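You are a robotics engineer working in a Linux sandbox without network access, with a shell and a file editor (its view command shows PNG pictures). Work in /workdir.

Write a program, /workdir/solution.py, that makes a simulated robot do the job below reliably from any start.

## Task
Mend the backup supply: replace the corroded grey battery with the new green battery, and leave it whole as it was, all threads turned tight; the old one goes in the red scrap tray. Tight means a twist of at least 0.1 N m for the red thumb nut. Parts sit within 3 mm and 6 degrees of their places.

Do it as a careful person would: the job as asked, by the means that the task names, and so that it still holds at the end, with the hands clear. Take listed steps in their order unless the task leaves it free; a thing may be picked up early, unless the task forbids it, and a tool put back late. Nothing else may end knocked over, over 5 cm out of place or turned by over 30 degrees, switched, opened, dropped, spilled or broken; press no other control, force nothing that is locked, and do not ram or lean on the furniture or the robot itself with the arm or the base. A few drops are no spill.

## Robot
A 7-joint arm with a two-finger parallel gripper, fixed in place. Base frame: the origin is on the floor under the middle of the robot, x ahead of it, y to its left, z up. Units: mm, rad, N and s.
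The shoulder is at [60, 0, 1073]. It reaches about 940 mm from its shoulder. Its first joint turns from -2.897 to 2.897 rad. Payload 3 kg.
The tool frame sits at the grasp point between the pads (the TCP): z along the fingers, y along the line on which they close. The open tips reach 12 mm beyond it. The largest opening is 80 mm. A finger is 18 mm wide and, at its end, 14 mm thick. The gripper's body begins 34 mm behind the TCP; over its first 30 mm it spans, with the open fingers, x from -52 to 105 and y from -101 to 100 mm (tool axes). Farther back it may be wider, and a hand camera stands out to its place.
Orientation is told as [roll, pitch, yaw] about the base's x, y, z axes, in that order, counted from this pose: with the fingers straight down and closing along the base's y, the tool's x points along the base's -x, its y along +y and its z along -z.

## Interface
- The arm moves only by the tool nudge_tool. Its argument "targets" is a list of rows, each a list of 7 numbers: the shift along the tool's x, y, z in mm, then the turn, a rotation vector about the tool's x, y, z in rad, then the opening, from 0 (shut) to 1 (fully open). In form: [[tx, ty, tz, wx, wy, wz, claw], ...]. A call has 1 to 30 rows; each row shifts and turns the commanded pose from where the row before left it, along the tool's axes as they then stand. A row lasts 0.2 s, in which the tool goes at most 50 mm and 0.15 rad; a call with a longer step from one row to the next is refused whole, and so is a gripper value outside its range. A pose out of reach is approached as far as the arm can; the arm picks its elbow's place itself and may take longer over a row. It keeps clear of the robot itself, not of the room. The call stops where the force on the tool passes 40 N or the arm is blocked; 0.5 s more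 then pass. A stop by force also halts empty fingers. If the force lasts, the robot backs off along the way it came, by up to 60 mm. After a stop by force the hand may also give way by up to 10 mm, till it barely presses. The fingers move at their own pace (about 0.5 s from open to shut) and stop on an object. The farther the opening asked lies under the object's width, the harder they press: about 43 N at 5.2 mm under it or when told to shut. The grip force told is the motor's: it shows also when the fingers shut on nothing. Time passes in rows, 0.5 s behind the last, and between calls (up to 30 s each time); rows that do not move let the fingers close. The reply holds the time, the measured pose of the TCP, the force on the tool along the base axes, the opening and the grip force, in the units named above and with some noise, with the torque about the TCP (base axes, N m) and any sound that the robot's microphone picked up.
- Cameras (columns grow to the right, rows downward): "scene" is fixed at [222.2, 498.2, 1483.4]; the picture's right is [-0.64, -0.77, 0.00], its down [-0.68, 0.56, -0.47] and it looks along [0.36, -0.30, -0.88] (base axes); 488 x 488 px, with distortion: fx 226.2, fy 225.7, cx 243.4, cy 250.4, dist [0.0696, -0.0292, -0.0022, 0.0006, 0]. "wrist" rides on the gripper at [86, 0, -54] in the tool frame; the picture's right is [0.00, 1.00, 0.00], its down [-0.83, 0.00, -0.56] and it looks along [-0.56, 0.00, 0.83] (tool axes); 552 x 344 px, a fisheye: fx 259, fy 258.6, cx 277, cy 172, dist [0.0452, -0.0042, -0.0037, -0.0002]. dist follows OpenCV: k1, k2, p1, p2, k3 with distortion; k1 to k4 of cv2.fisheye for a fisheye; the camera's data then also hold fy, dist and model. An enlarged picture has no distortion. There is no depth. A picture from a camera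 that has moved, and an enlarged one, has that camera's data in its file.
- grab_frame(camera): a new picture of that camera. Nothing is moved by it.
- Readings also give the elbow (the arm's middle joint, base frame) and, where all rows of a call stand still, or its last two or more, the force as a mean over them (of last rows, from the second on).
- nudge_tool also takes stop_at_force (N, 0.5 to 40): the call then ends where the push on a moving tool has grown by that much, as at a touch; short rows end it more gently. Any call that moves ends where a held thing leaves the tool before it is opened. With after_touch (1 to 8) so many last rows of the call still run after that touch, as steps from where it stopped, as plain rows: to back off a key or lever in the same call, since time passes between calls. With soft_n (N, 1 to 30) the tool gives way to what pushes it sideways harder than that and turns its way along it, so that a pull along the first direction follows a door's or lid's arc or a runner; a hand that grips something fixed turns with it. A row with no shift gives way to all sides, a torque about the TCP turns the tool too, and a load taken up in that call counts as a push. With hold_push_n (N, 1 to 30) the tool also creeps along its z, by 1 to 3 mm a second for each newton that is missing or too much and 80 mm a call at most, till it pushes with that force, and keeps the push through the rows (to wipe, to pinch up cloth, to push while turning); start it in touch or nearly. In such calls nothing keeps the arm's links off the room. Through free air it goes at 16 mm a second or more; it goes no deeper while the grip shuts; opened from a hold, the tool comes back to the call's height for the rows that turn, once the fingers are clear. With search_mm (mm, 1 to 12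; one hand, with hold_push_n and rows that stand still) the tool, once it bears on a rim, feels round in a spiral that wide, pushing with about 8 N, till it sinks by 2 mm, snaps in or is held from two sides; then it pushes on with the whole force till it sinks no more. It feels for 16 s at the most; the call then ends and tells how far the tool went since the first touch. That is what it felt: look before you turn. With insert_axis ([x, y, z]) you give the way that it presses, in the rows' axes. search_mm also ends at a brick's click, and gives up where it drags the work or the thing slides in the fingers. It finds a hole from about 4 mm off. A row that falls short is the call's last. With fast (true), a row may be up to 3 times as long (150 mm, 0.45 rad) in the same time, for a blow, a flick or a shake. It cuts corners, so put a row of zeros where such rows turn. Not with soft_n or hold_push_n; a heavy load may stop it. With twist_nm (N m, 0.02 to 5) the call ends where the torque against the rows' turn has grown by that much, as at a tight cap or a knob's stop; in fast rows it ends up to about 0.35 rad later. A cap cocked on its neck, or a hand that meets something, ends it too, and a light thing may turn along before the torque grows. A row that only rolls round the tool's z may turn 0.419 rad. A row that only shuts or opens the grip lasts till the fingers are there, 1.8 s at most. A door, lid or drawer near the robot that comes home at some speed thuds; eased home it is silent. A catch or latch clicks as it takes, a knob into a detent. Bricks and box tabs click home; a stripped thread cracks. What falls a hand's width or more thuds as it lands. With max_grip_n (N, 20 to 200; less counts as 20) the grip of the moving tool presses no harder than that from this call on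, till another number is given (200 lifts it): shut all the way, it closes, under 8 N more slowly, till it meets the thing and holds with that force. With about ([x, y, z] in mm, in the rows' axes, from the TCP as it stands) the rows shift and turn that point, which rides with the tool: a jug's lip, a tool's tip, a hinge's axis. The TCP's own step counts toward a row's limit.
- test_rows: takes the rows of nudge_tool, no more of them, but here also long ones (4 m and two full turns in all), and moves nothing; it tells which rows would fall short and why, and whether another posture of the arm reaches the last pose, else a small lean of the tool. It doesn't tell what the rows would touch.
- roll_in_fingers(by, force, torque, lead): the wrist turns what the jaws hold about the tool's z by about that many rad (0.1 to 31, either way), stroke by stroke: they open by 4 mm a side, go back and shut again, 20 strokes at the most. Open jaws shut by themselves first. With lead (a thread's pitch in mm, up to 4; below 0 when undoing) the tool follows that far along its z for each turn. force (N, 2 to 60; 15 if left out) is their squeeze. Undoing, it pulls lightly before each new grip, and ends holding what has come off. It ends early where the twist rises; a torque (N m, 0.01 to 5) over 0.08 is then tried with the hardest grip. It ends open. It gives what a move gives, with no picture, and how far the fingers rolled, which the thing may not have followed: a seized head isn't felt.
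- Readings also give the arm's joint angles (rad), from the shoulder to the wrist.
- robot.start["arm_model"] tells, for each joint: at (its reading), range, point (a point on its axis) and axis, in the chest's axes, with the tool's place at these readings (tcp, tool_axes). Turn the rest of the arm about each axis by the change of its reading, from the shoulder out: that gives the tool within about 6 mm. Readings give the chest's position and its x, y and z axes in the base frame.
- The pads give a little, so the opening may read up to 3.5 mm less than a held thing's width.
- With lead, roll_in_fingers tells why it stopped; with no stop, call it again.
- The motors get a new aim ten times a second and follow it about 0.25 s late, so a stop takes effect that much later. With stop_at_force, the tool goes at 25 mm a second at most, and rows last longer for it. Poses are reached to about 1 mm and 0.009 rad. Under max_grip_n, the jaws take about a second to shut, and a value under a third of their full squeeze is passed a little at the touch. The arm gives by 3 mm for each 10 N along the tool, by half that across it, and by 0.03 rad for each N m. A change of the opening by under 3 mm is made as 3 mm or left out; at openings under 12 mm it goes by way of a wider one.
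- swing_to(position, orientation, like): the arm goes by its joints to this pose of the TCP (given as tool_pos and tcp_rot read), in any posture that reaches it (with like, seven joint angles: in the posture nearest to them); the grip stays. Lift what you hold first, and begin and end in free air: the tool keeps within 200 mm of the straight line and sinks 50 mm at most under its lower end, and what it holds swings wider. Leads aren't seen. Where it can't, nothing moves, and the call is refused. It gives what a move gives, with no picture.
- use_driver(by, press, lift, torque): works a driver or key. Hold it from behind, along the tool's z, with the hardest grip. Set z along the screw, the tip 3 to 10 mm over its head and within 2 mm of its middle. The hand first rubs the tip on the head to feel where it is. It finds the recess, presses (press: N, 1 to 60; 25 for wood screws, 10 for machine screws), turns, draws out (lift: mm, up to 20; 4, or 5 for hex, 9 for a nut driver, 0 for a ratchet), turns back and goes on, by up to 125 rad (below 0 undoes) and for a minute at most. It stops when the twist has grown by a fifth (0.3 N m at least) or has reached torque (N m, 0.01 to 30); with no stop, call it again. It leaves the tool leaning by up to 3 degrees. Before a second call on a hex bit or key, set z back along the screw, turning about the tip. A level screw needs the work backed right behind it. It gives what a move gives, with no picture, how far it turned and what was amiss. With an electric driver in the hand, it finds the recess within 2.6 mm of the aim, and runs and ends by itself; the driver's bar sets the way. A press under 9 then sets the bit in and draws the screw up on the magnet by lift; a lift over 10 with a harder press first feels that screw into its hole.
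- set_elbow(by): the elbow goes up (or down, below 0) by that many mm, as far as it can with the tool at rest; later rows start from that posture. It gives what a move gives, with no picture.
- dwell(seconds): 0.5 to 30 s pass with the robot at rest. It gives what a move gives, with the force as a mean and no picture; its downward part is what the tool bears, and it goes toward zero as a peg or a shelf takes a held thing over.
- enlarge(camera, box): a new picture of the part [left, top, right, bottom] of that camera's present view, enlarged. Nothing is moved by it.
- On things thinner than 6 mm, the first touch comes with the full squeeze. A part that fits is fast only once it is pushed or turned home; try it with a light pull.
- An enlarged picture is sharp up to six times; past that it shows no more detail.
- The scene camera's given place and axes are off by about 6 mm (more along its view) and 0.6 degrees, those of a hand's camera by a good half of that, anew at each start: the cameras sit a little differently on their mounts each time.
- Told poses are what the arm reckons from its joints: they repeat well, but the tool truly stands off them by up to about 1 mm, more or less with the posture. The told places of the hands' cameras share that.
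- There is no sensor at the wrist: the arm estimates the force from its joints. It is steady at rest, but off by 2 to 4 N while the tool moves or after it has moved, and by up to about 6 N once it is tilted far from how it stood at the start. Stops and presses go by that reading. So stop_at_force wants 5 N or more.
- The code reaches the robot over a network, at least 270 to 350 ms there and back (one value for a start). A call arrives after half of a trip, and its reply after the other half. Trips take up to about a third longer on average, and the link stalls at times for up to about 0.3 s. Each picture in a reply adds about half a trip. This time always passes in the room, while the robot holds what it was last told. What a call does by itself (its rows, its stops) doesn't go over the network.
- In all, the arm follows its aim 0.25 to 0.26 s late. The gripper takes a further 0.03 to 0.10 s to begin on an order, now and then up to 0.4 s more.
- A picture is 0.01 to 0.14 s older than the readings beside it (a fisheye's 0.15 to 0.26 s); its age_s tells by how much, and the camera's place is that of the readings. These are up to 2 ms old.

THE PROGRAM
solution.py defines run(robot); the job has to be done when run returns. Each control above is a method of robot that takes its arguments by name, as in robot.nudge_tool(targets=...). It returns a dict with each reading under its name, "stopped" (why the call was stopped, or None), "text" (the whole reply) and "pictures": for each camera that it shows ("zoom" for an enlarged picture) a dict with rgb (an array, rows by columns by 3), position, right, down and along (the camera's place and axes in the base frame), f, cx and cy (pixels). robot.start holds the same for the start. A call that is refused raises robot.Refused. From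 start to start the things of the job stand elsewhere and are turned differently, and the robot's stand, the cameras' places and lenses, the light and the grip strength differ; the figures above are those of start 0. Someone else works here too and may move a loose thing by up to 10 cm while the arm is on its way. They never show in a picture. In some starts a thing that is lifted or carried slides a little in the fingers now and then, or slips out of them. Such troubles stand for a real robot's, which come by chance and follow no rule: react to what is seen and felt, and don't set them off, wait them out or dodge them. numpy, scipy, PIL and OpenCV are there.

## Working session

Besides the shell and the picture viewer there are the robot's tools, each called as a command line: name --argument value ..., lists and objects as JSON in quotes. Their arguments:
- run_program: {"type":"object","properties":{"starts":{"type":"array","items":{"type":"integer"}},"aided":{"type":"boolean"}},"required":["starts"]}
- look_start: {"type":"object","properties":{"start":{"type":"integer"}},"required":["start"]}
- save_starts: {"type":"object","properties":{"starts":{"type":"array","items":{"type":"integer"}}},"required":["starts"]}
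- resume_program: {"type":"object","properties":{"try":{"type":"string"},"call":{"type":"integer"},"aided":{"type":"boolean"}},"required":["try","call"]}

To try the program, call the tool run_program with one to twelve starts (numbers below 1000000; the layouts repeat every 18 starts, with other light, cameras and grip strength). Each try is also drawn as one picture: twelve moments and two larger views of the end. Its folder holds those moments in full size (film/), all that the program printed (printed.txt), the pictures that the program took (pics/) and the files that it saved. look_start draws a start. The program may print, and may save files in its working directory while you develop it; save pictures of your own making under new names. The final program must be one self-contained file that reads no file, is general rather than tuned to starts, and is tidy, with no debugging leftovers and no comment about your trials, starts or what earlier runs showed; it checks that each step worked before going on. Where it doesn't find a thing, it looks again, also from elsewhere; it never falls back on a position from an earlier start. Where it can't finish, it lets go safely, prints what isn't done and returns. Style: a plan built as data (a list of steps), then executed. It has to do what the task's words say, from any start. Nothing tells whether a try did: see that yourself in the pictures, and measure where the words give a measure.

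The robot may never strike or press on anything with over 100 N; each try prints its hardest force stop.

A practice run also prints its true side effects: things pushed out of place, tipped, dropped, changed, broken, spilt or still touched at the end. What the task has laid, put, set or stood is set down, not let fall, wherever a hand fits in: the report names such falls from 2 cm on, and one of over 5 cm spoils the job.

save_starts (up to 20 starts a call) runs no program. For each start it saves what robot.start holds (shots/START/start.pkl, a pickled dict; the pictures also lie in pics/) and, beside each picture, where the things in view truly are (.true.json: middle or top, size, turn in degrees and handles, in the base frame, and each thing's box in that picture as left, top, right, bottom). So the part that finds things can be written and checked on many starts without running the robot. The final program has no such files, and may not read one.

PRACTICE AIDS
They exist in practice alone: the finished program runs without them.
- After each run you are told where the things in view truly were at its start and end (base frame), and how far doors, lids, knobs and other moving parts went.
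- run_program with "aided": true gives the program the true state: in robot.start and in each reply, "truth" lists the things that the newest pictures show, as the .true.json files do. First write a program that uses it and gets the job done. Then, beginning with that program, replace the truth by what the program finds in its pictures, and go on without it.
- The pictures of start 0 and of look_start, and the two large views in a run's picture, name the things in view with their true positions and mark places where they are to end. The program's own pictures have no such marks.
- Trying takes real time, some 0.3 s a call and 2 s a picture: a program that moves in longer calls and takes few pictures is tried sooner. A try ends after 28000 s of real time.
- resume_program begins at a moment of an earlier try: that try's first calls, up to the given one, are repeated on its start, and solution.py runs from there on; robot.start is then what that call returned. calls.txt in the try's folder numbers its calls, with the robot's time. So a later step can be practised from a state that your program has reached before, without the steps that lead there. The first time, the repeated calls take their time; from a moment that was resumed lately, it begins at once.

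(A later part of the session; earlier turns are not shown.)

```bash
cd /workdir && ls && wc -l dev/*.py && cat dev/p1_geometry.py
```

```text
dev
dev_bak_016
pics
runs
shots
solution.py
start0
   55 dev/base.py
    6 dev/build.py
   93 dev/bundle.py
   77 dev/instrument.py
   32 dev/lib.py
   18 dev/mont.py
   11 dev/ov.py
  203 dev/p1_geometry.py
  286 dev/p2_vision.py
  114 dev/p3_arm.py
  245 dev/p4_workplace.py
  312 dev/p5_job.py
   20 dev/t1.py
   25 dev/t2.py
   17 dev/t3.py
   13 dev/t4.py
   20 dev/t5.py
    9 dev/t6.py
    7 dev/t7.py
   12 dev/t8.py
    9 dev/tools.py
 1584 total
"""Replace the battery of the backup supply.

The parts are known by their shapes and colours. Each is found by matching its model to the
pictures, measured again just before it is touched, and measured once more in the fingers.
Poses are 4x4 matrices in the base frame; units are mm, rad and N.
"""
import functools
import itertools

import cv2
import numpy as np
from scipy import ndimage
from scipy.spatial import ConvexHull
from scipy.spatial.transform import Rotation

BENCH = 740.0
DOWN = np.diag([-1.0, 1.0, -1.0, 1.0])


# ---------------------------------------------------------------- geometry

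def frame(position=(0, 0, 0), rotvec=(0, 0, 0)):
    pose = np.eye(4)
    pose[:3, :3] = Rotation.from_rotvec(rotvec).as_matrix()
    pose[:3, 3] = position
    return pose


def shift(x=0.0, y=0.0, z=0.0):
    return frame((x, y, z))


def turn(x=0.0, y=0.0, z=0.0):
    return frame(rotvec=(x, y, z))


def standing(x, y, yaw, z=BENCH):
    return frame((x, y, z), (0, 0, yaw))


def inverse(pose):
    return np.linalg.inv(pose)


def carry(pose, points):
    return np.asarray(points, float) @ pose[:3, :3].T + pose[:3, 3]


def rotvec_of(pose):
    return Rotation.from_matrix(pose[:3, :3]).as_rotvec()


def heading(pose):
    return np.arctan2(pose[1, 0], pose[0, 0])


def tilt_of(pose):
    return np.arccos(np.clip(pose[2, 2], -1, 1))


def wrap(angle):
    return (angle + np.pi) % (2 * np.pi) - np.pi


def unit(vectors):
    return vectors / (np.linalg.norm(vectors, axis=-1, keepdims=True) + 1e-12)


def apart(a, b):
    """Distance and angle between two poses."""
    return np.linalg.norm(a[:3, 3] - b[:3, 3]), np.linalg.norm(rotvec_of(inverse(a) @ b))


# ---------------------------------------------------------------- models of the parts

TABLE, DARK, GREY, WHITE, RED, GREEN, YELLOW, BLUE, UNKNOWN = range(9)


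class Solid:
    """A convex piece of one colour, with points sampled along its edges."""

    def __init__(self, corners, colour, traced=True):
        self.corners = np.array(corners, float)
        self.colour, self.traced = colour, traced
        self.planes = np.unique(np.round(ConvexHull(self.corners).equations, 5) + 0.0, axis=0)
        on_plane = np.abs(self.corners @ self.planes[:, :3].T + self.planes[:, 3]) < 0.01
        samples = [np.zeros((0, 12))]
        for a, b in itertools.combinations(range(len(self.planes) if traced else 0), 2):
            ends = self.corners[on_plane[:, a] & on_plane[:, b]]
            if len(ends) != 2 or np.linalg.norm(ends[1] - ends[0]) < 0.8:
                continue
            count = int(np.ceil(np.linalg.norm(ends[1] - ends[0]) / 1.5))
            points = ends[0] + np.outer((np.arange(count) + 0.5) / count, ends[1] - ends[0])
            sides = np.r_[unit(ends[1] - ends[0]), self.planes[a, :3], self.planes[b, :3]]
            samples.append(np.c_[points, np.tile(sides, (count, 1))])
        self.edges = np.vstack(samples)

    def hit(self, origin, rays):
        """Distance along each ray to the solid (inf on a miss) and the normal there."""
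        slope = rays @ self.planes[:, :3].T
        slope[np.abs(slope) < 1e-9] = 1e-9
        t = -(origin @ self.planes[:, :3].T + self.planes[:, 3]) / slope
        entry = np.where(slope < 0, t, -np.inf)
        near, far = entry.max(1), np.where(slope > 0, t, np.inf).min(1)
        return np.where((near < far) & (near > 0), near, np.inf), self.planes[entry.argmax(1), :3]


def box(x, y, z, colour, bevel=0.0, traced=True):
    """A box between the given bounds; the bevel takes off its upper edges."""
    corners = list(itertools.product(x, y, (z[0], z[1] - bevel)))
    if bevel:
        corners += itertools.product((x[0] + bevel, x[1] - bevel), (y[0] + bevel, y[1] - bevel), z[1:])
    return Solid(corners, colour, traced)


def patch(x, y, z, colour, rounding=0.0):
    """A flat mark on a level face."""
    outline = list(itertools.product(x, y))
    if rounding:
        angles = (np.arange(16) + 0.5) * np.pi / 8
        outline = [((x[1] - rounding if np.cos(a) > 0 else x[0] + rounding) + 1.02 * rounding * np.cos(a),
                    (y[1] - rounding if np.sin(a) > 0 else y[0] + rounding) + 1.02 * rounding * np.sin(a))
                   for a in angles]
    return Solid([(*p, h) for p in outline for h in (z - 0.3, z + 0.1)], colour)


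def lathe(x, profile, colour, sides=20):
    """A body of revolution about an upright axis at (x, 0), from (radius, height) pairs."""
    angles = np.arange(sides) * 2 * np.pi / sides
    return Solid([(x + r * np.cos(a), r * np.sin(a), z) for r, z in profile for a in angles], colour)


def battery_shape(lid):
    return (box((-48.5, 48.5), (-21.5, 21.5), (44, 52), lid, bevel=1),
            box((-48.5, 48.5), (-21.5, 21.5), (0, 44), DARK),
            patch((-4, 40), (-8, 8), 52, WHITE),
            patch((-42, -22), (-19, -5), 52, RED),
            patch((-42, -22), (5, 19), 52, BLUE),
            box((-37, -27), (-14.5, -9.5), (52, 52.6), UNKNOWN, traced=False),
            box((-37, -27), (9.5, 14.5), (52, 52.6), UNKNOWN, traced=False),
            box((-35.5, 35.5), (-21.6, -21.5), (4, 39), UNKNOWN, traced=False))


def outlet_shape(y):
    return (patch((69.5, 103), (y - 16, y + 16), 48.5, WHITE, rounding=10),
            patch((83.1, 88.9), (y - 10.1, y - 4.3), 48.6, DARK, rounding=2.9),
            patch((77.9, 80.7), (y - 0.3, y + 9.1), 48.6, DARK),
            patch((91.4, 94.4), (y + 0.7, y + 8.2), 48.6, DARK))


SHAPES = {
    "supply": (box((-120, 120), (-62.5, 62.5), (0, 48), DARK), *outlet_shape(-25), *outlet_shape(25),
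               box((-81.5, -62.5), (-40.2, -26.9), (48, 56), RED),
               box((-81.5, -62.5), (26.9, 40.2), (48, 56), BLUE),
               lathe(27, [(5, 48), (5, 92)], GREY, sides=12),
               lathe(27, [(2.7, 92), (2.7, 101.5), (1.8, 103)], GREY, sides=12)),
    "cover": (box((-75, 75), (-51, 51), (0, 47), GREY),
              box((-33.4, 17.4), (-8.1, 8.1), (47, 65), GREY, bevel=2),
              lathe(57, [(2.9, 46.8), (2.9, 47.1)], DARK, sides=12)),
    "nut": (lathe(0, [(8.1, 0), (9, 1), (9, 13.7), (7.5, 15)], RED),),
    "link": (box((-9, 9), (-40, 40), (27, 41), YELLOW, bevel=2.3),
             box((-8.2, 8.2), (-39.4, -28.6), (8, 27), YELLOW),
             box((-8.2, 8.2), (28.6, 39.4), (8, 27), YELLOW),
             box((-6, 6), (-36.5, -31), (0, 8), UNKNOWN, traced=False),
             box((-6, 6), (31, 36.5), (0, 8), UNKNOWN, traced=False)),
    "old battery": battery_shape(GREY),
    "new battery": battery_shape(GREEN),
    "tray": (box((-61, 61), (-76, 76), (0, 4), RED, traced=False),
             box((-65, -61.2), (-80, 80), (0, 24.6), RED), box((61.2, 65), (-80, 80), (0, 24.6), RED),
             box((-65, 65), (-80, -76.2), (0, 24.6), RED), box((-65, 65), (76.2, 80), (0, 24.6), RED)),
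}

SEATS = {"cover": shift(-30, 0, 48), "nut": shift(27, 0, 95), "link": shift(-72, 0, 48.2),
         "old battery": shift(-40, 0, 20.2), "new battery": shift(-40, 0, 20.2)}


@functools.lru_cache(maxsize=None)
def assembly(seated):
    """The supply as it looks with these parts in their seats."""
    shown = [name for name in sorted(seated) if "cover" not in seated or name in ("cover", "nut")]
    return SHAPES["supply"] + tuple(Solid(carry(SEATS[name], solid.corners), solid.colour, solid.traced)
                                    for name in shown for solid in SHAPES[name])


@functools.lru_cache(maxsize=None)
def finger_shape(opening):
    """What the fingers hide, in the tool frame."""
    sections = [[(7.5, 0.5, 15, 11), (7.5, 0.5, 15, -9)], [(8, 6, 16, -1), (9, 18, 33, -22), (10, 16, 34, -45)]]
    return tuple(Solid([(x, side * (opening / 2 + y), z) for half, near, far, z in piece
                        for x in (-half, half) for y in (near, far)], UNKNOWN, traced=False)
                 for piece in sections for side in (-1, 1))


def corners_of(solids):
    return np.vstack([solid.corners for solid in solids])


@functools.lru_cache(maxsize=None)
def ball_of(solids):
    """Centre and radius of a ball round the solids."""
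    corners = corners_of(solids)
    centre = (corners.min(0) + corners.max(0)) / 2
    return centre, np.linalg.norm(corners - centre, axis=1).max()
```

```bash
cd /workdir && cat dev/p2_vision.py
```

```text
# ---------------------------------------------------------------- pictures

PAINT = np.array([[130, 160, 135], [52, 52, 54], [125, 127, 130], [205, 205, 195], [150, 38, 36],
                  [38, 120, 58], [180, 140, 25], [48, 85, 150], [110, 110, 110]], float)
TINT_SPREAD = np.array([0.065, 0.13, 0.075, 0.08, 0.3, 0.24, 0.3, 0.25])
BRIGHTNESS = np.array([[70, 190], [0, 70], [62, 175], [165, 300], [25, 125], [28, 120], [50, 160], [45, 160]])
BLOOM = 0.23  # pixels by which a bright face spreads over a dark one


def tint_of(rgb):
    """Red and blue against green, whatever the brightness."""
    logs = np.log(rgb + 10)
    return logs[..., ::2] - logs[..., 1:2]


def level_of(rgb):
    return np.log(rgb.mean(-1, keepdims=True) + 10)


class View:
    """A picture with its camera. `mount` corrects the told camera pose, in the camera's axes."""

    def __init__(self, picture, mount=None):
        self.told = np.eye(4)
        axes = np.array([picture["right"], picture["down"], picture["along"]], float).T
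        self.told[:3, :3] = Rotation.from_matrix(axes).as_matrix()
        self.told[:3, 3] = picture["position"]
        self.remount(np.eye(4) if mount is None else mount)
        self.focal = np.array([picture["f"], picture.get("fy", picture["f"])], float)
        self.centre = np.array([picture["cx"], picture["cy"]], float)
        self.fisheye = picture.get("model") == "fisheye"
        self.dist = np.array(picture.get("dist", np.zeros(5)), float)
        self.raw = np.asarray(picture["rgb"], np.float32)
        self.height, self.width = self.raw.shape[:2]
        self.rgb = cv2.GaussianBlur(self.raw, (0, 0), 0.6)
        self.hand = []
        self.balance()

    def remount(self, mount):
        self.pose = self.told @ mount
        self.eye = self.pose[:3, 3]

    def distort(self, xy):
        r2 = np.minimum((xy ** 2).sum(-1, keepdims=True), 100.0 if self.fisheye else 3.0)
        if self.fisheye:
            radius = np.linalg.norm(xy, axis=-1, keepdims=True) + 1e-9
            theta = np.arctan(radius)
            return xy / radius * theta * np.polyval(np.r_[self.dist[3::-1], 1], theta ** 2)
        k1, k2, p1, p2, k3 = self.dist
        x, y = xy[..., :1], xy[..., 1:]
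        skew = np.concatenate([2 * p1 * x * y + p2 * (r2 + 2 * x * x), p1 * (r2 + 2 * y * y) + 2 * p2 * x * y], -1)
        return xy * (1 + r2 * (k1 + r2 * (k2 + r2 * k3))) + skew

    def project(self, points):
        local = (points - self.eye) @ self.pose[:3, :3]
        xy = np.clip(local[..., :2] / np.maximum(local[..., 2:], 1e-3), -8, 8)
        return np.where(local[..., 2:] > 1, self.distort(xy) * self.focal + self.centre, -1000.0)

    def rays(self, pixels):
        goal = (np.asarray(pixels, float) - self.centre) / self.focal
        if self.fisheye:
            radius = np.linalg.norm(goal, axis=-1, keepdims=True) + 1e-9
            theta = radius
            for _ in range(6):
                theta = radius / np.polyval(np.r_[self.dist[3::-1], 1], np.minimum(theta, 1.5) ** 2)
            local = np.concatenate([goal / radius * np.sin(theta), np.cos(theta)], -1)
        else:
            xy = goal
            for _ in range(12):
                xy = xy + 0.8 * (goal - self.distort(xy))
            local = np.concatenate([xy, np.ones_like(xy[..., :1])], -1)
        return unit(local) @ self.pose[:3, :3].T

    def inside(self, pixels, margin=2):
        ok = ((pixels >= margin) & (pixels <= np.array([self.width, self.height]) - 1 - margin)).all(-1)
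        if self.fisheye:
            ok &= np.linalg.norm(pixels - self.centre, axis=-1) < 0.5 * self.width - margin
        return ok

    def sample(self, pixels):
        flat = pixels.reshape(len(pixels), -1, 2).astype(np.float32)
        colours = cv2.remap(self.rgb, flat, None, cv2.INTER_LINEAR, borderMode=cv2.BORDER_REPLICATE)
        return colours.reshape(*pixels.shape[:-1], 3)

    def balance(self):
        """Take out exposure and colour cast, by the pale green of the bench."""
        pixels = np.mgrid[:self.width:4, :self.height:4].reshape(2, -1).T
        rays, rgb = self.rays(pixels), self.rgb[pixels[:, 1], pixels[:, 0]]
        spots = self.eye + rays * (BENCH - self.eye[2]) / np.minimum(rays[:, 2:], -1e-3)
        rgb = rgb[(np.linalg.norm(spots[:, :2], axis=1) < 1100) & (rgb[:, 1] > 70)]
        tint = tint_of(rgb)
        rgb = rgb[(tint.sum(1) < -0.2) & (tint.max(1) < -0.02) & (tint.min(1) > -0.45)]
        if len(rgb) > 150:
            self.rgb *= (PAINT[TABLE] / np.median(rgb, axis=0)).astype(np.float32)

    def colours(self, points):
        """How likely each colour is where these points are seen, and whether they are in sight."""
        pixels = self.project(points)
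        rgb = self.sample(pixels)
        off = np.linalg.norm(tint_of(rgb)[..., None, :] - tint_of(PAINT[:UNKNOWN]), axis=-1) / TINT_SPREAD
        level = level_of(rgb)
        dim = (level - np.clip(level, *np.log(BRIGHTNESS.T + 10))) / 0.12
        likely = np.exp(-0.5 * (off ** 2 + dim ** 2))
        sight = self.inside(pixels)
        sight[sight] = cast(self.eye, unit(points[sight] - self.eye), self.hand)[3] < 0
        return (likely / (likely.sum(-1, keepdims=True) + 0.03)).astype(np.float32), sight


def cast(origin, rays, bodies):
    """Trace rays through (solids, pose) bodies to the bench: depth, colour, upward normal, body."""
    depth = np.where(rays[:, 2] < -1e-3, (BENCH - origin[..., 2]) / np.minimum(rays[:, 2], -1e-3), 1e5)
    colour = np.where(depth < 1e5, TABLE, UNKNOWN)
    upward, owner = np.ones(len(rays)), np.full(len(rays), -1)
    for index, (solids, pose) in enumerate(bodies):
        start, along = carry(inverse(pose), origin), rays @ pose[:3, :3]
        for solid in solids:
            centre, radius = ball_of((solid,))
            close = np.flatnonzero((along @ (centre - start)) ** 2 > np.sum((centre - start) ** 2) - radius ** 2)
            t, normal = solid.hit(start, along[close])
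            nearer = t < depth[close]
            hits = close[nearer]
            depth[hits], colour[hits], owner[hits] = t[nearer], solid.colour, index
            upward[hits] = normal[nearer] @ pose[2, :3]
    return depth, colour, upward, owner


# ---------------------------------------------------------------- measuring by edges

class Outline:
    """The edges of a body that a view should show, and where the picture has them."""

    def __init__(self, view, solids, pose, others):
        self.view = view
        edges = np.vstack([solid.edges for solid in solids])
        toward = carry(inverse(pose), view.eye) - edges[:, :3]
        front_a, front_b = (toward * edges[:, 6:9]).sum(1) > 0, (toward * edges[:, 9:]).sum(1) > 0
        sharp = (edges[:, 6:9] * edges[:, 9:]).sum(1) < 0.5
        traced = (front_a != front_b) | (front_a & front_b & sharp)
        edges = edges[traced]
        points = carry(pose, edges[:, :3])
        pixels = view.project(points)
        _, spaced = np.unique(np.floor(pixels / 2.5), axis=0, return_index=True)
        keep = spaced[view.inside(pixels[spaced], 4)]
        edges, points, pixels = edges[keep], points[keep], pixels[keep]
        tangent = unit(view.project(points + 0.2 * edges[:, 3:6] @ pose[:3, :3].T) - pixels)
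        normal = tangent[:, ::-1] * [1, -1]
        rays = np.vstack([unit(points - view.eye), view.rays(pixels - 2 * normal), view.rays(pixels + 2 * normal)])
        depth, colour, upward, owner = (a.reshape(3, -1) for a in cast(view.eye, rays, [(solids, pose)] + others))
        distance = np.linalg.norm(points - view.eye, axis=1)
        shade = PAINT[colour] * (0.62 + 0.38 * np.clip(upward, 0, 1))[..., None]
        tint, level = tint_of(PAINT[colour[2]]) - tint_of(PAINT[colour[1]]), level_of(shade[2]) - level_of(shade[1])
        crease = (front_a & front_b)[traced][keep] & (colour[1] != DARK)
        level = np.where(crease[:, None], level, level - np.clip(level, -0.45, 0.45))
        step = np.c_[2 * tint, level]
        hidden = (depth[0] < distance - 0.6) | ((owner[1:] > 0) & (depth[1:] < distance - 3)).any(0)
        keep = ~hidden & (np.linalg.norm(step, axis=1) > 0.2) & (colour[1:] != UNKNOWN).all(0)
        self.points, self.normal, self.step = edges[keep, :3], normal[keep], step[keep]
        self.scale = view.focal[0] / distance[keep]

    def search(self, pose, reach):
        """Look along each edge's normal, `reach` mm either way, for the expected change of colour."""
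        self.pixels = self.view.project(carry(pose, self.points))
        self.found = np.zeros(len(self.points), bool)
        if not len(self.points):
            return
        span = np.clip(reach * self.scale, 2.0, 20.0)[:, None]
        offsets = np.arange(-span.max() - 2, span.max() + 2.01, 0.5)
        line = self.pixels[:, None] + offsets[:, None] * self.normal[:, None]
        side = self.normal[:, None, ::-1] * [1, -1]
        profile = sum(self.view.sample(line + k * side) for k in (-1, 0, 1)) / 3
        offsets, size = offsets[3:-3], np.linalg.norm(profile[:, 4:-2] - profile[:, 2:-4], axis=2)
        look = np.concatenate([2 * tint_of(profile), level_of(profile)], -1)
        share = ((look[:, 6:] - look[:, :-6]) * self.step[:, None]).sum(2) / (self.step ** 2).sum(1, keepdims=True)
        peak = (size > np.roll(size, 1, 1)) & (size >= np.roll(size, -1, 1)) & (np.abs(offsets) < span)
        merit = peak * (share > 0.15) * (size > 2.5) * np.minimum(share, 0.6) * np.exp(-(offsets / span) ** 2)
        rows, best = np.arange(len(size)), np.clip(merit.argmax(1), 1, size.shape[1] - 2)
        a, b, c = (size[rows, best + k] for k in (-1, 0, 1))
        offset = offsets[best] + 0.25 * np.clip((a - c) / np.minimum(a - 2 * b + c, -1e-6), -1, 1)
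        offset += BLOOM * np.clip(self.step[:, 2], -1, 1)
        self.pixels = self.pixels + offset[:, None] * self.normal
        self.found = merit.max(1) > 0
        self.weight = self.found * np.clip(b / 15, 0.2, 1)

    def misses(self, pose):
        return ((self.view.project(carry(pose, self.points)) - self.pixels) * self.normal).sum(1)

    def support(self, pose):
        """The share of the expected edges that lie where the pose puts them."""
        return float(np.mean(self.found & (np.abs(self.misses(pose)) < 1.0))) if len(self.points) else 0.0


def solve(misses, weight, start, sigma, width):
    """Robust least squares, with a normal prior of the given sigma about zero."""
    x = start.copy()
    for _ in range(3):
        r = misses(x)
        slope = np.array([(misses(x + 1e-3 * d) - r) / 1e-3 for d in np.diag(sigma)]).T
        w = 0.5 * weight / (1 + (r / width) ** 2) ** 2
        normal = slope.T @ (slope * w[:, None]) + np.eye(len(x))
        x -= sigma * np.linalg.solve(normal, slope.T @ (w * r) + x / sigma)
    return x


def fit(view, solids, pose, others, sigma, reach=4.0, axes=None):
    """Refine a pose on a picture; `sigma` is its freedom along and about `axes`, upright by default."""
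    x, sigma = np.zeros(6), np.array(sigma, float)
    axes = frame(pose[:3, 3]) if axes is None else axes

    def moved(x):
        return axes @ frame(x[:3], x[3:]) @ inverse(axes) @ pose

    for share in (1.0, 1.0, 0.5, 0.25, 0.0):
        outline = Outline(view, solids, moved(x), others)
        outline.search(moved(x), share * reach)
        if outline.found.sum() < 12:
            return pose, 0.0
        width = max(0.8, 0.7 * share * reach * np.median(outline.scale))
        x = solve(lambda x: outline.misses(moved(x)), outline.weight, x, sigma, width)
    return moved(x), outline.support(moved(x))


# ---------------------------------------------------------------- finding by colour

def lattice(centre, cell, count):
    """A level square of points, `count` cells to each side of the centre."""
    steps = np.arange(-count, count + 1) * cell
    return np.stack(np.meshgrid(centre[0] + steps, centre[1] + steps, centre[2], indexing="ij"), -1)[:, :, 0]


def stencil(view, solids, pose, cell, others=()):
    """A level lattice through a body, and the weight of each colour that should be seen at its points."""
    centre, radius = ball_of(solids)
    points = lattice(carry(pose, centre), cell, int(1.15 * radius / cell) + 4)
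    rays = unit(points - view.eye).reshape(-1, 3)
    _, colour, _, owner = (a.reshape(points.shape[:2]) for a in cast(view.eye, rays, [(solids, pose), *others]))
    around = ndimage.binary_dilation(owner == 0, iterations=3) & (owner < 0)
    masks = np.stack([around] + [(owner == 0) & (colour == k) for k in range(1, UNKNOWN)], -1)
    weights = masks / np.sqrt(masks.sum((0, 1)) + 5)
    return points, (weights / max(weights.sum(), 1e-6)).astype(np.float32)


def likeness(view, solids, pose, others):
    """How well the colours fit a body at this pose, and the share of it that is in sight."""
    points, weights = stencil(view, solids, pose, ball_of(solids)[1] / 22, others)
    colours, sight = view.colours(points)
    seen = weights[sight].sum()
    return float((weights * colours)[sight].sum() / max(seen, 1e-6)), float(seen)


def seeds(view, solids, rest, around, radius):
    """Places where a blob of the body's colours and size lies on the bench."""
    centre, size = ball_of(solids)
    cell = max(size / 7, radius / 110)
    points = lattice((*around[:2], carry(rest, centre)[2]), cell, int((radius + size) / cell))
    colours, sight = view.colours(points)
    colours *= sight[..., None]
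    own = colours[..., sorted({solid.colour for solid in solids} - {UNKNOWN})]
    own = np.prod([ndimage.gaussian_filter(layer, 0.4 * size / cell) + 0.02 for layer in own.transpose(2, 0, 1)], 0)
    bench = ndimage.gaussian_filter(colours[..., TABLE], 1.1 * size / cell)
    merit = own * bench ** 2 * (np.linalg.norm(points[..., :2] - around[:2], axis=-1) < radius)
    peaks = (merit == ndimage.maximum_filter(merit, int(size / cell) + 1)) & (merit > 0.02 * merit.max())
    return points[peaks][np.argsort(-merit[peaks])[:5]]


def candidates(view, solids, rest, around, radius):
    """Rough poses of a body that lies as `rest` does but is turned and shifted on the bench, best first."""
    centre, size = ball_of(solids)
    cell, found = size / 16, []
    for seed in seeds(view, solids, rest, around, radius):
        colours, sight = view.colours(lattice(seed, cell, int(1.15 * size / cell) + 16))
        colours[~sight] = 0.4
        poses, scores = [], []
        for yaw in np.arange(36) * np.pi / 18:
            pose = turn(z=yaw) @ rest
            pose[:2, 3] += seed[:2] - carry(pose, centre)[:2]
            weights = stencil(view, solids, pose, cell)[1]
            score = sum(cv2.matchTemplate(colours[..., k], weights[..., k], cv2.TM_CCORR)
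                        for k in np.flatnonzero(weights.any((0, 1))))
            best = np.array(np.unravel_index(score.argmax(), score.shape))
            poses.append(shift(*(best - len(score) // 2) * cell) @ pose)
            scores.append(score.max())
        peaks = np.flatnonzero(scores == ndimage.maximum_filter1d(scores, 7, mode="wrap"))
        found += [(scores[k], poses[k]) for k in peaks]
    return sorted(found, key=lambda entry: -entry[0])
```

```bash
cd /workdir && cat dev/p3_arm.py dev/p4_workplace.py
```

```text
# ---------------------------------------------------------------- the arm

class Trouble(Exception):
    """Something went wrong that another attempt may mend."""


def lean_and_yaw(tool):
    """Split a tool pose into its lean from straight down (a rotation vector) and its yaw."""
    lean = unit(np.cross([0, 0, -1], tool[:3, 2])) * np.arccos(np.clip(-tool[2, 2], -1, 1))
    return lean, heading(turn(*-lean) @ tool @ DOWN)


def raised(pose, by):
    return shift(z=by) @ pose


class Arm:
    WRIST_BACK, WRIST_IN, STRETCH = 207.0, 88.0, 719.0

    def __init__(self, robot):
        self.robot, self.reading = robot, robot.start
        model = robot.start["arm_model"]
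        self.shoulder = np.add(robot.start["chest position"], model["point"][1])
        self.roll_middle, self.roll_half = np.mean(model["range"][6]), np.ptp(model["range"][6]) / 2
        self.opening = self.width

    def call(self, control, **arguments):
        try:
            reply = getattr(self.robot, control)(**arguments)
        except self.robot.Refused as refusal:
            raise Trouble(f"{control} was refused: {refusal}")
        if "tool_pos" in reply:
            self.reading = reply
        return reply

    @property
    def pose(self):
        return frame(self.reading["tool_pos"], Rotation.from_euler("xyz", self.reading["tcp_rot"]).as_rotvec()) @ DOWN

    @property
    def width(self):
        return self.reading["width"]

    def bearing(self, point):
        return np.arctan2(point[1] - self.shoulder[1], point[0] - self.shoulder[0])

    def roll_at(self, tool):
        """About where the last joint stands at this pose, from the middle of its range."""
        return wrap(self.bearing(tool[:3, 3]) - lean_and_yaw(tool)[1] - self.roll_middle)

    def strain(self, tool):
        """How near a pose is to the arm's limits: 0 well inside them, inf beyond."""
        flange = tool[:3, 3] - self.WRIST_BACK * tool[:3, 2] - self.shoulder
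        outward = unit(flange - (flange @ tool[:3, 2]) * tool[:3, 2])
        stretch = np.linalg.norm(flange - self.WRIST_IN * outward)
        spare, roll = min(self.STRETCH - stretch, stretch - 230), self.roll_half - abs(self.roll_at(tool))
        return np.inf if spare < 3 or roll < 0.2 else max(30 - spare, 0) / 8 + 6 * max(0.6 - roll, 0)

    def rows_to(self, goal, pace, eased):
        """Rows along a straight line, turning the way that the last joint allows."""
        start = self.pose
        (lean, yaw), (end_lean, end_yaw) = lean_and_yaw(start), lean_and_yaw(goal)
        swing = wrap(end_yaw - yaw)
        if abs(swing) > 0.3:
            roll = self.reading["joint angles"][6] - self.roll_middle
            rough = wrap(self.bearing(goal[:3, 3]) - self.bearing(start[:3, 3])) + roll - self.roll_at(goal)
            swing = rough + wrap(swing - rough)
        way = goal[:3, 3] - start[:3, 3]
        count = max(np.linalg.norm(way) / pace, (abs(swing) + np.linalg.norm(end_lean - lean)) / 0.14, 0.5)
        count = int(np.ceil(count * (1.5 if eased else 1)))
        legs = int(np.ceil(count / 30))
        leg, part = np.divmod(np.linspace(0, legs, legs * int(np.ceil(count / legs)) + 1), 1)
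        shares = (leg + (part ** 2 * (3 - 2 * part) if eased else part)) / legs
        poses = [frame(start[:3, 3] + s * way, lean + s * (end_lean - lean)) @ turn(z=yaw + s * swing) @ DOWN
                 for s in shares]
        steps = [inverse(a) @ b for a, b in zip(poses, poses[1:])]
        return [[*step[:3, 3], *rotvec_of(step)] for step in steps]

    def send(self, rows, **options):
        """Run rows at the present opening; tells whether the arm was stopped."""
        for chunk in np.array_split(np.array(rows, float), int(np.ceil(len(rows) / 30))):
            reply = self.call("nudge_tool", targets=[row + [self.opening / 80] for row in chunk.tolist()], **options)
            if reply["stopped"]:
                return True
            if any("out of reach" in key for key in reply):
                raise Trouble("the pose is out of reach")
        return False

    def move(self, goal, pace=35.0):
        if self.send(self.rows_to(goal, pace, eased=True)):
            raise Trouble(f"the move was stopped: {self.reading['stopped']}")

    def trim(self, goal, point=(0, 0, 0)):
        """Take out what is left of the way to a pose, as it shows at this point of the tool."""
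        for _ in range(3):
            error = carry(goal, point) - carry(self.pose, point)
            if apart(self.pose, goal)[1] > 0.018:
                self.move(goal, pace=10.0)
            elif np.linalg.norm(error * [1, 1, 0.5]) > 0.55:
                self.move(shift(*0.6 * error) @ self.pose, pace=10.0)

    def feel(self, goal, force=8.0, pace=5.0):
        """Go slowly toward a pose; tells whether something was touched on the way."""
        return self.send(self.rows_to(goal, pace, eased=False), stop_at_force=force)

    def press(self, force, rows, **options):
        """Stand still and push along the fingers, giving way sideways."""
        self.send(np.zeros((rows, 6)), hold_push_n=force, soft_n=3, **options)

    def grip(self, opening):
        self.opening = opening
        self.send(np.zeros((1, 6)))


# ---------------------------------------------------------------- what is where

CLEAR = BENCH + 130.0
CELL, CELLS = 10.0, 110
ON_BENCH = (6, 6, 0.3, 0.001, 0.001, 0.06)
UNCALIBRATED = (10, 10, 10, 0.01, 0.01, 0.05)
IN_SEAT = (0.5, 0.5, 3, 0.02, 0.02, 0.02)
HELD_FAST = (0.3, 0.3, 0.2, 0.001, 0.002, 0.003)
HELD_SLIPPED = (3, 0.4, 3, 0.004, 0.06, 0.006)
MOUNT = (4, 4, 10, 0.006, 0.006, 0.006)
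UPRIGHT = shift(z=BENCH)
HAND = np.array([(x, y, -34) for x in range(-52, 106, 26) for y in range(-100, 101, 25)], float)


def cell_of(points):
    return tuple(np.moveaxis(np.clip(np.round(points[..., :2] / CELL).astype(int) + CELLS, 0, 2 * CELLS), -1, 0))


class Workplace:
    """Keeps track of the parts and of the bare bench."""

    def __init__(self, arm):
        self.arm = arm
        self.mount, self.freedom = np.eye(4), UNCALIBRATED
        self.loose = {}
        self.seated = frozenset({"old battery", "link", "cover", "nut"})
        self.held, self.in_hand = None, None
        self.cells = lattice((0, 0, BENCH), CELL, CELLS)
        self.bare, self.seen = np.zeros((2, *self.cells.shape[:2]))

    def pose(self, name):
        if name == self.held:
            return self.arm.pose @ self.in_hand
        return self.loose["supply"] @ SEATS[name] if name in self.seated else self.loose[name]

    def shape(self, name):
        return assembly(self.seated) if name == "supply" else SHAPES[name]

    def bodies(self, but=None):
        return [(self.shape(name), pose) for name, pose in self.loose.items() if name != but]

    def clear_above(self, tool):
        """The pose over this one at which the fingers and what they hold pass over all parts."""
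        points = np.vstack([[(0, 0, 15)], carry(self.in_hand, corners_of(SHAPES[self.held]))] if self.held
                           else [(0, 0, 15)])
        return raised(tool, max(CLEAR - carry(tool, points)[:, 2].min(), 0))

    def travel(self, goal):
        """Go up, then across to the pose over the goal."""
        here, there = self.arm.pose, self.clear_above(goal)
        if apart(here, self.clear_above(here))[0] > 8:
            self.arm.move(self.clear_above(here), pace=20.0)
        self.arm.move(there)
        self.check_hold()

    def check_hold(self):
        if self.held and self.arm.width < 8:
            name, self.held = self.held, None
            raise Trouble(f"the {name} has slipped out")

    # Looking

    def photograph(self):
        """A wrist picture; what the fingers hold is measured in it."""
        view = View(self.arm.call("grab_frame", camera="wrist")["pictures"]["wrist"], self.mount)
        view.hand = [(finger_shape(round(self.arm.width)), self.arm.pose)]
        if self.held:
            self.measure_held(view)
            view.hand.append((SHAPES[self.held], self.pose(self.held)))
        self.chart(view)
        return view

    def measure_held(self, view):
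        tool, solids, others = self.arm.pose, SHAPES[self.held], view.hand + self.bodies()
        best = (0, None)
        for freedom, reach in ((HELD_FAST, 1.0), (HELD_SLIPPED, 3.0), (HELD_SLIPPED, 9.0)):
            pose, support = fit(view, solids, self.pose(self.held), others, freedom, reach, tool)
            best = (support, pose) if support > best[0] + 0.1 else best
        if best[0] < 0.35:
            raise Trouble(f"the {self.held} is not seen in the fingers")
        self.in_hand = inverse(tool) @ best[1]

    def match(self, view, name, pose, reach):
        """Fit a part near a pose: how well it fits, and the pose."""
        solids, others = self.shape(name), self.bodies(but=name) + view.hand
        pose, support = fit(view, solids, standing(*pose[:2, 3], heading(pose)), others, self.freedom, reach)
        like, seen = likeness(view, solids, pose, others)
        return (support * like if seen > 0.15 else 0.0), pose

    def spot(self, view, name, around=None, radius=140.0):
        """Find a part in a wrist picture: where it was, or else near a point."""
        last = self.loose.get(name)
        quality, pose = (0.0, None) if last is None else self.match(view, name, last, 4.0)
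        if quality < 0.55:
            around = last[:3, 3] if around is None else around
            fits = [self.match(view, name, rough, 12.0)
                    for _, rough in candidates(view, self.shape(name), UPRIGHT, around, radius)[:4]]
            quality, pose = max([(quality, pose)] + fits,
                                key=lambda entry: entry[0] - (0 if last is None else 0.04 * apart(entry[1], last)[1]))
        if quality > 0.35:
            self.loose[name] = pose
        return quality > 0.35

    def sightings(self, view, name):
        """Rough poses of things in a scene picture that look like a part, best first."""
        poses = []
        for score, pose in candidates(view, self.shape(name), UPRIGHT, self.arm.shoulder, 950.0):
            if score > 0.42 and all(apart(pose, other)[0] > 100 for other in poses):
                poses.append(pose)
        return poses

    def places_to_look(self, name):
        """Where the part was last, where the scene camera sees its like, then all round."""
        if name in self.loose:
            yield self.loose[name][:3, 3]
        for _ in range(2):
            view = View(self.arm.call("grab_frame", camera="scene")["pictures"]["scene"])
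            yield from (pose[:3, 3] for pose in self.sightings(view, name)[:2])
            for side in (0, 0.5, -0.5, 1.0, -1.0):
                bearing = self.arm.bearing(view.eye + 900 * view.pose[:3, 2]) + side
                yield self.arm.shoulder + 600 * np.array([np.cos(bearing), np.sin(bearing), 0])

    def vantage(self, point):
        """A pose that shows this point of the bench, beside what the fingers hold."""
        bearing = self.arm.bearing(point) - (0.3 if self.held else 0)
        distance = np.clip(np.linalg.norm((point - self.arm.shoulder)[:2]) - 50, 350, 700)
        return standing(*self.arm.shoulder[:2], bearing, BENCH + 220) @ shift(distance) @ DOWN

    def find(self, name):
        for point in self.places_to_look(name):
            self.travel(self.vantage(point))
            if self.spot(self.photograph(), name, point, 260.0):
                return
        raise Trouble(f"the {name} is not found")

    def stays(self, name):
        """Measure a part anew; tells whether it is about where it was."""
        name = "supply" if name in self.seated else name
        before = self.loose[name]
        if not self.spot(self.photograph(), name):
            self.find(name)
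            return False
        distance, angle = apart(before, self.loose[name])
        return distance < 5 and angle < 0.06

    def sits(self, name):
        """Whether a picture shows the part all the way down in its seat."""
        view = self.photograph()
        if not self.spot(view, "supply"):
            self.find("supply")
            view = self.photograph()
        seat = self.pose(name)
        others = [(assembly(self.seated - {name}), self.loose["supply"])] + self.bodies(but="supply") + view.hand
        pose, support = fit(view, SHAPES[name], seat, others, IN_SEAT, 4.0)
        distance, angle = apart(seat, pose)
        return support > 0.4 and distance < 2.2 and angle < 0.07

    def calibrate(self):
        """Find how the wrist camera sits, from pictures of the supply taken from all round."""
        views, outlines, solids = [], [], self.shape("supply")
        for side, height in ((-1.3, 205), (0.2, 175), (1.7, 205), (3.1, 175)):
            x, y = self.loose["supply"][:2, 3]
            self.travel(standing(x, y, self.arm.bearing((x, y)) + side, BENCH + height) @ shift(10) @ DOWN)
            view = self.photograph()
            if not self.spot(view, "supply"):
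                raise Trouble("the supply is not where it was seen")
            pose = self.loose["supply"]
            views.append(view)
            outlines.append(Outline(view, solids, pose, view.hand))
            outlines[-1].search(pose, 0)

        def place(x):
            for view in views:
                view.remount(frame(x[:3], x[3:6]))
            return standing(*(x[6:] + [*last[:2, 3], heading(last)]))

        def misses(x):
            pose = place(x)
            return np.concatenate([outline.misses(pose) for outline in outlines])

        last, x, sigma = pose, np.zeros(9), np.r_[MOUNT, 20, 20, 0.1]
        for width in (30, 8, 2, 0.8, 0.8):
            x = solve(misses, np.concatenate([outline.weight for outline in outlines]), x, sigma, width)
        pose = place(x)
        if min(outline.support(pose) for outline in outlines) < 0.45:
            raise Trouble("the pictures of the supply do not agree")
        self.mount, self.freedom, self.loose["supply"] = frame(x[:3], x[3:6]), ON_BENCH, pose
        self.bare[:], self.seen[:] = 0, 0
        for view in views:
            self.chart(view)

    # Room on the bench

    def chart(self, view):
        """Note where this picture shows bare bench; near and recent pictures count most."""
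        distance = np.linalg.norm(self.cells - view.eye, axis=-1)
        near = (distance < 650) & view.inside(view.project(self.cells))
        if near.any():
            points, unhidden = self.cells[near], near.copy()
            colours, sight = view.colours(points)
            unhidden[near] = sight & (cast(view.eye, unit(points - view.eye), self.bodies())[3] < 0)
            sight = ndimage.binary_erosion(unhidden, np.ones((3, 3)))[near]
            weight, kept = sight * (300 / distance[near]) ** 3, np.where(sight, 0.7, 1)
            self.bare[near] = kept * self.bare[near] + weight * colours[:, TABLE]
            self.seen[near] = kept * self.seen[near] + weight

    def heights(self, but=None):
        """Maps of the bench: how high things may stand on it, and how far it is to the next thing or edge."""
        known, own = np.zeros((2, *self.bare.shape), np.float32)
        for name, pose in self.loose.items():
            for corners in sorted((carry(pose, s.corners) for s in self.shape(name)), key=lambda c: c[:, 2].max()):
                outline = cv2.convexHull(np.stack(cell_of(corners)[::-1], -1).astype(np.int32))
                cv2.fillConvexPoly(own if name == but else known, outline, corners[:, 2].max() - BENCH)
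        free = ((self.bare > 0.6 * self.seen) | (own > 0)) & (known == 0)
        beyond_edge = np.any([free[cell_of(share * self.cells)] for share in np.linspace(0.3, 1, 30)], axis=0)
        strange = ndimage.distance_transform_edt(~free & (known == 0) & beyond_edge)
        return BENCH + np.maximum(known, np.minimum(1.9 * CELL * strange, 280)), CELL * ndimage.distance_transform_edt(free)

    def awkwardness(self, tool, roof):
        """The strain on the arm at a pose, plus how close the hand comes to things."""
        points = carry(tool, HAND)
        return self.arm.strain(tool) + max(10 - (points[:, 2] - roof[cell_of(points)]).min(), 0) / 6

    def parking(self, grasps):
        """A roomy place nearby to stand the held part on, where each of these grasps can be made."""
        roof, room = self.heights()
        now, corners = self.pose(self.held), corners_of(SHAPES[self.held])
        footprint = np.array(list(itertools.product(*np.linspace(corners.min(0), corners.max(0), 5).T[:2], [0])))
        reach = np.linalg.norm(self.cells[..., :2] - self.arm.shoulder[:2], axis=-1)
        spots = self.cells[::2, ::2][((room > 30) & (reach > 350) & (reach < 760))[::2, ::2]]
        options = []
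        for swing in np.arange(-5, 7) * np.pi / 6:
            margin = room[cell_of(spots[:, None] + carry(turn(z=heading(now) + swing), footprint))].min(1)
            cost = (100 - np.minimum(margin, 100)) ** 2 / 900 + np.linalg.norm(spots - now[:3, 3], axis=1) / 120
            for k in np.argsort(cost)[:25]:
                pose = standing(*spots[k, :2], heading(now) + swing)
                extra = sum(self.awkwardness(pose @ grasp, roof) for grasp in grasps)
                extra += 0.4 * abs(self.arm.roll_at(pose @ grasps[0]) - self.arm.roll_at(self.arm.pose))
                options.append((cost[k] + extra if margin[k] > 20 else np.inf, pose))
        cost, pose = min(options, key=lambda entry: entry[0], default=(np.inf, None))
        if cost == np.inf:
            raise Trouble(f"there is no room to put the {self.held} down")
        return pose
```

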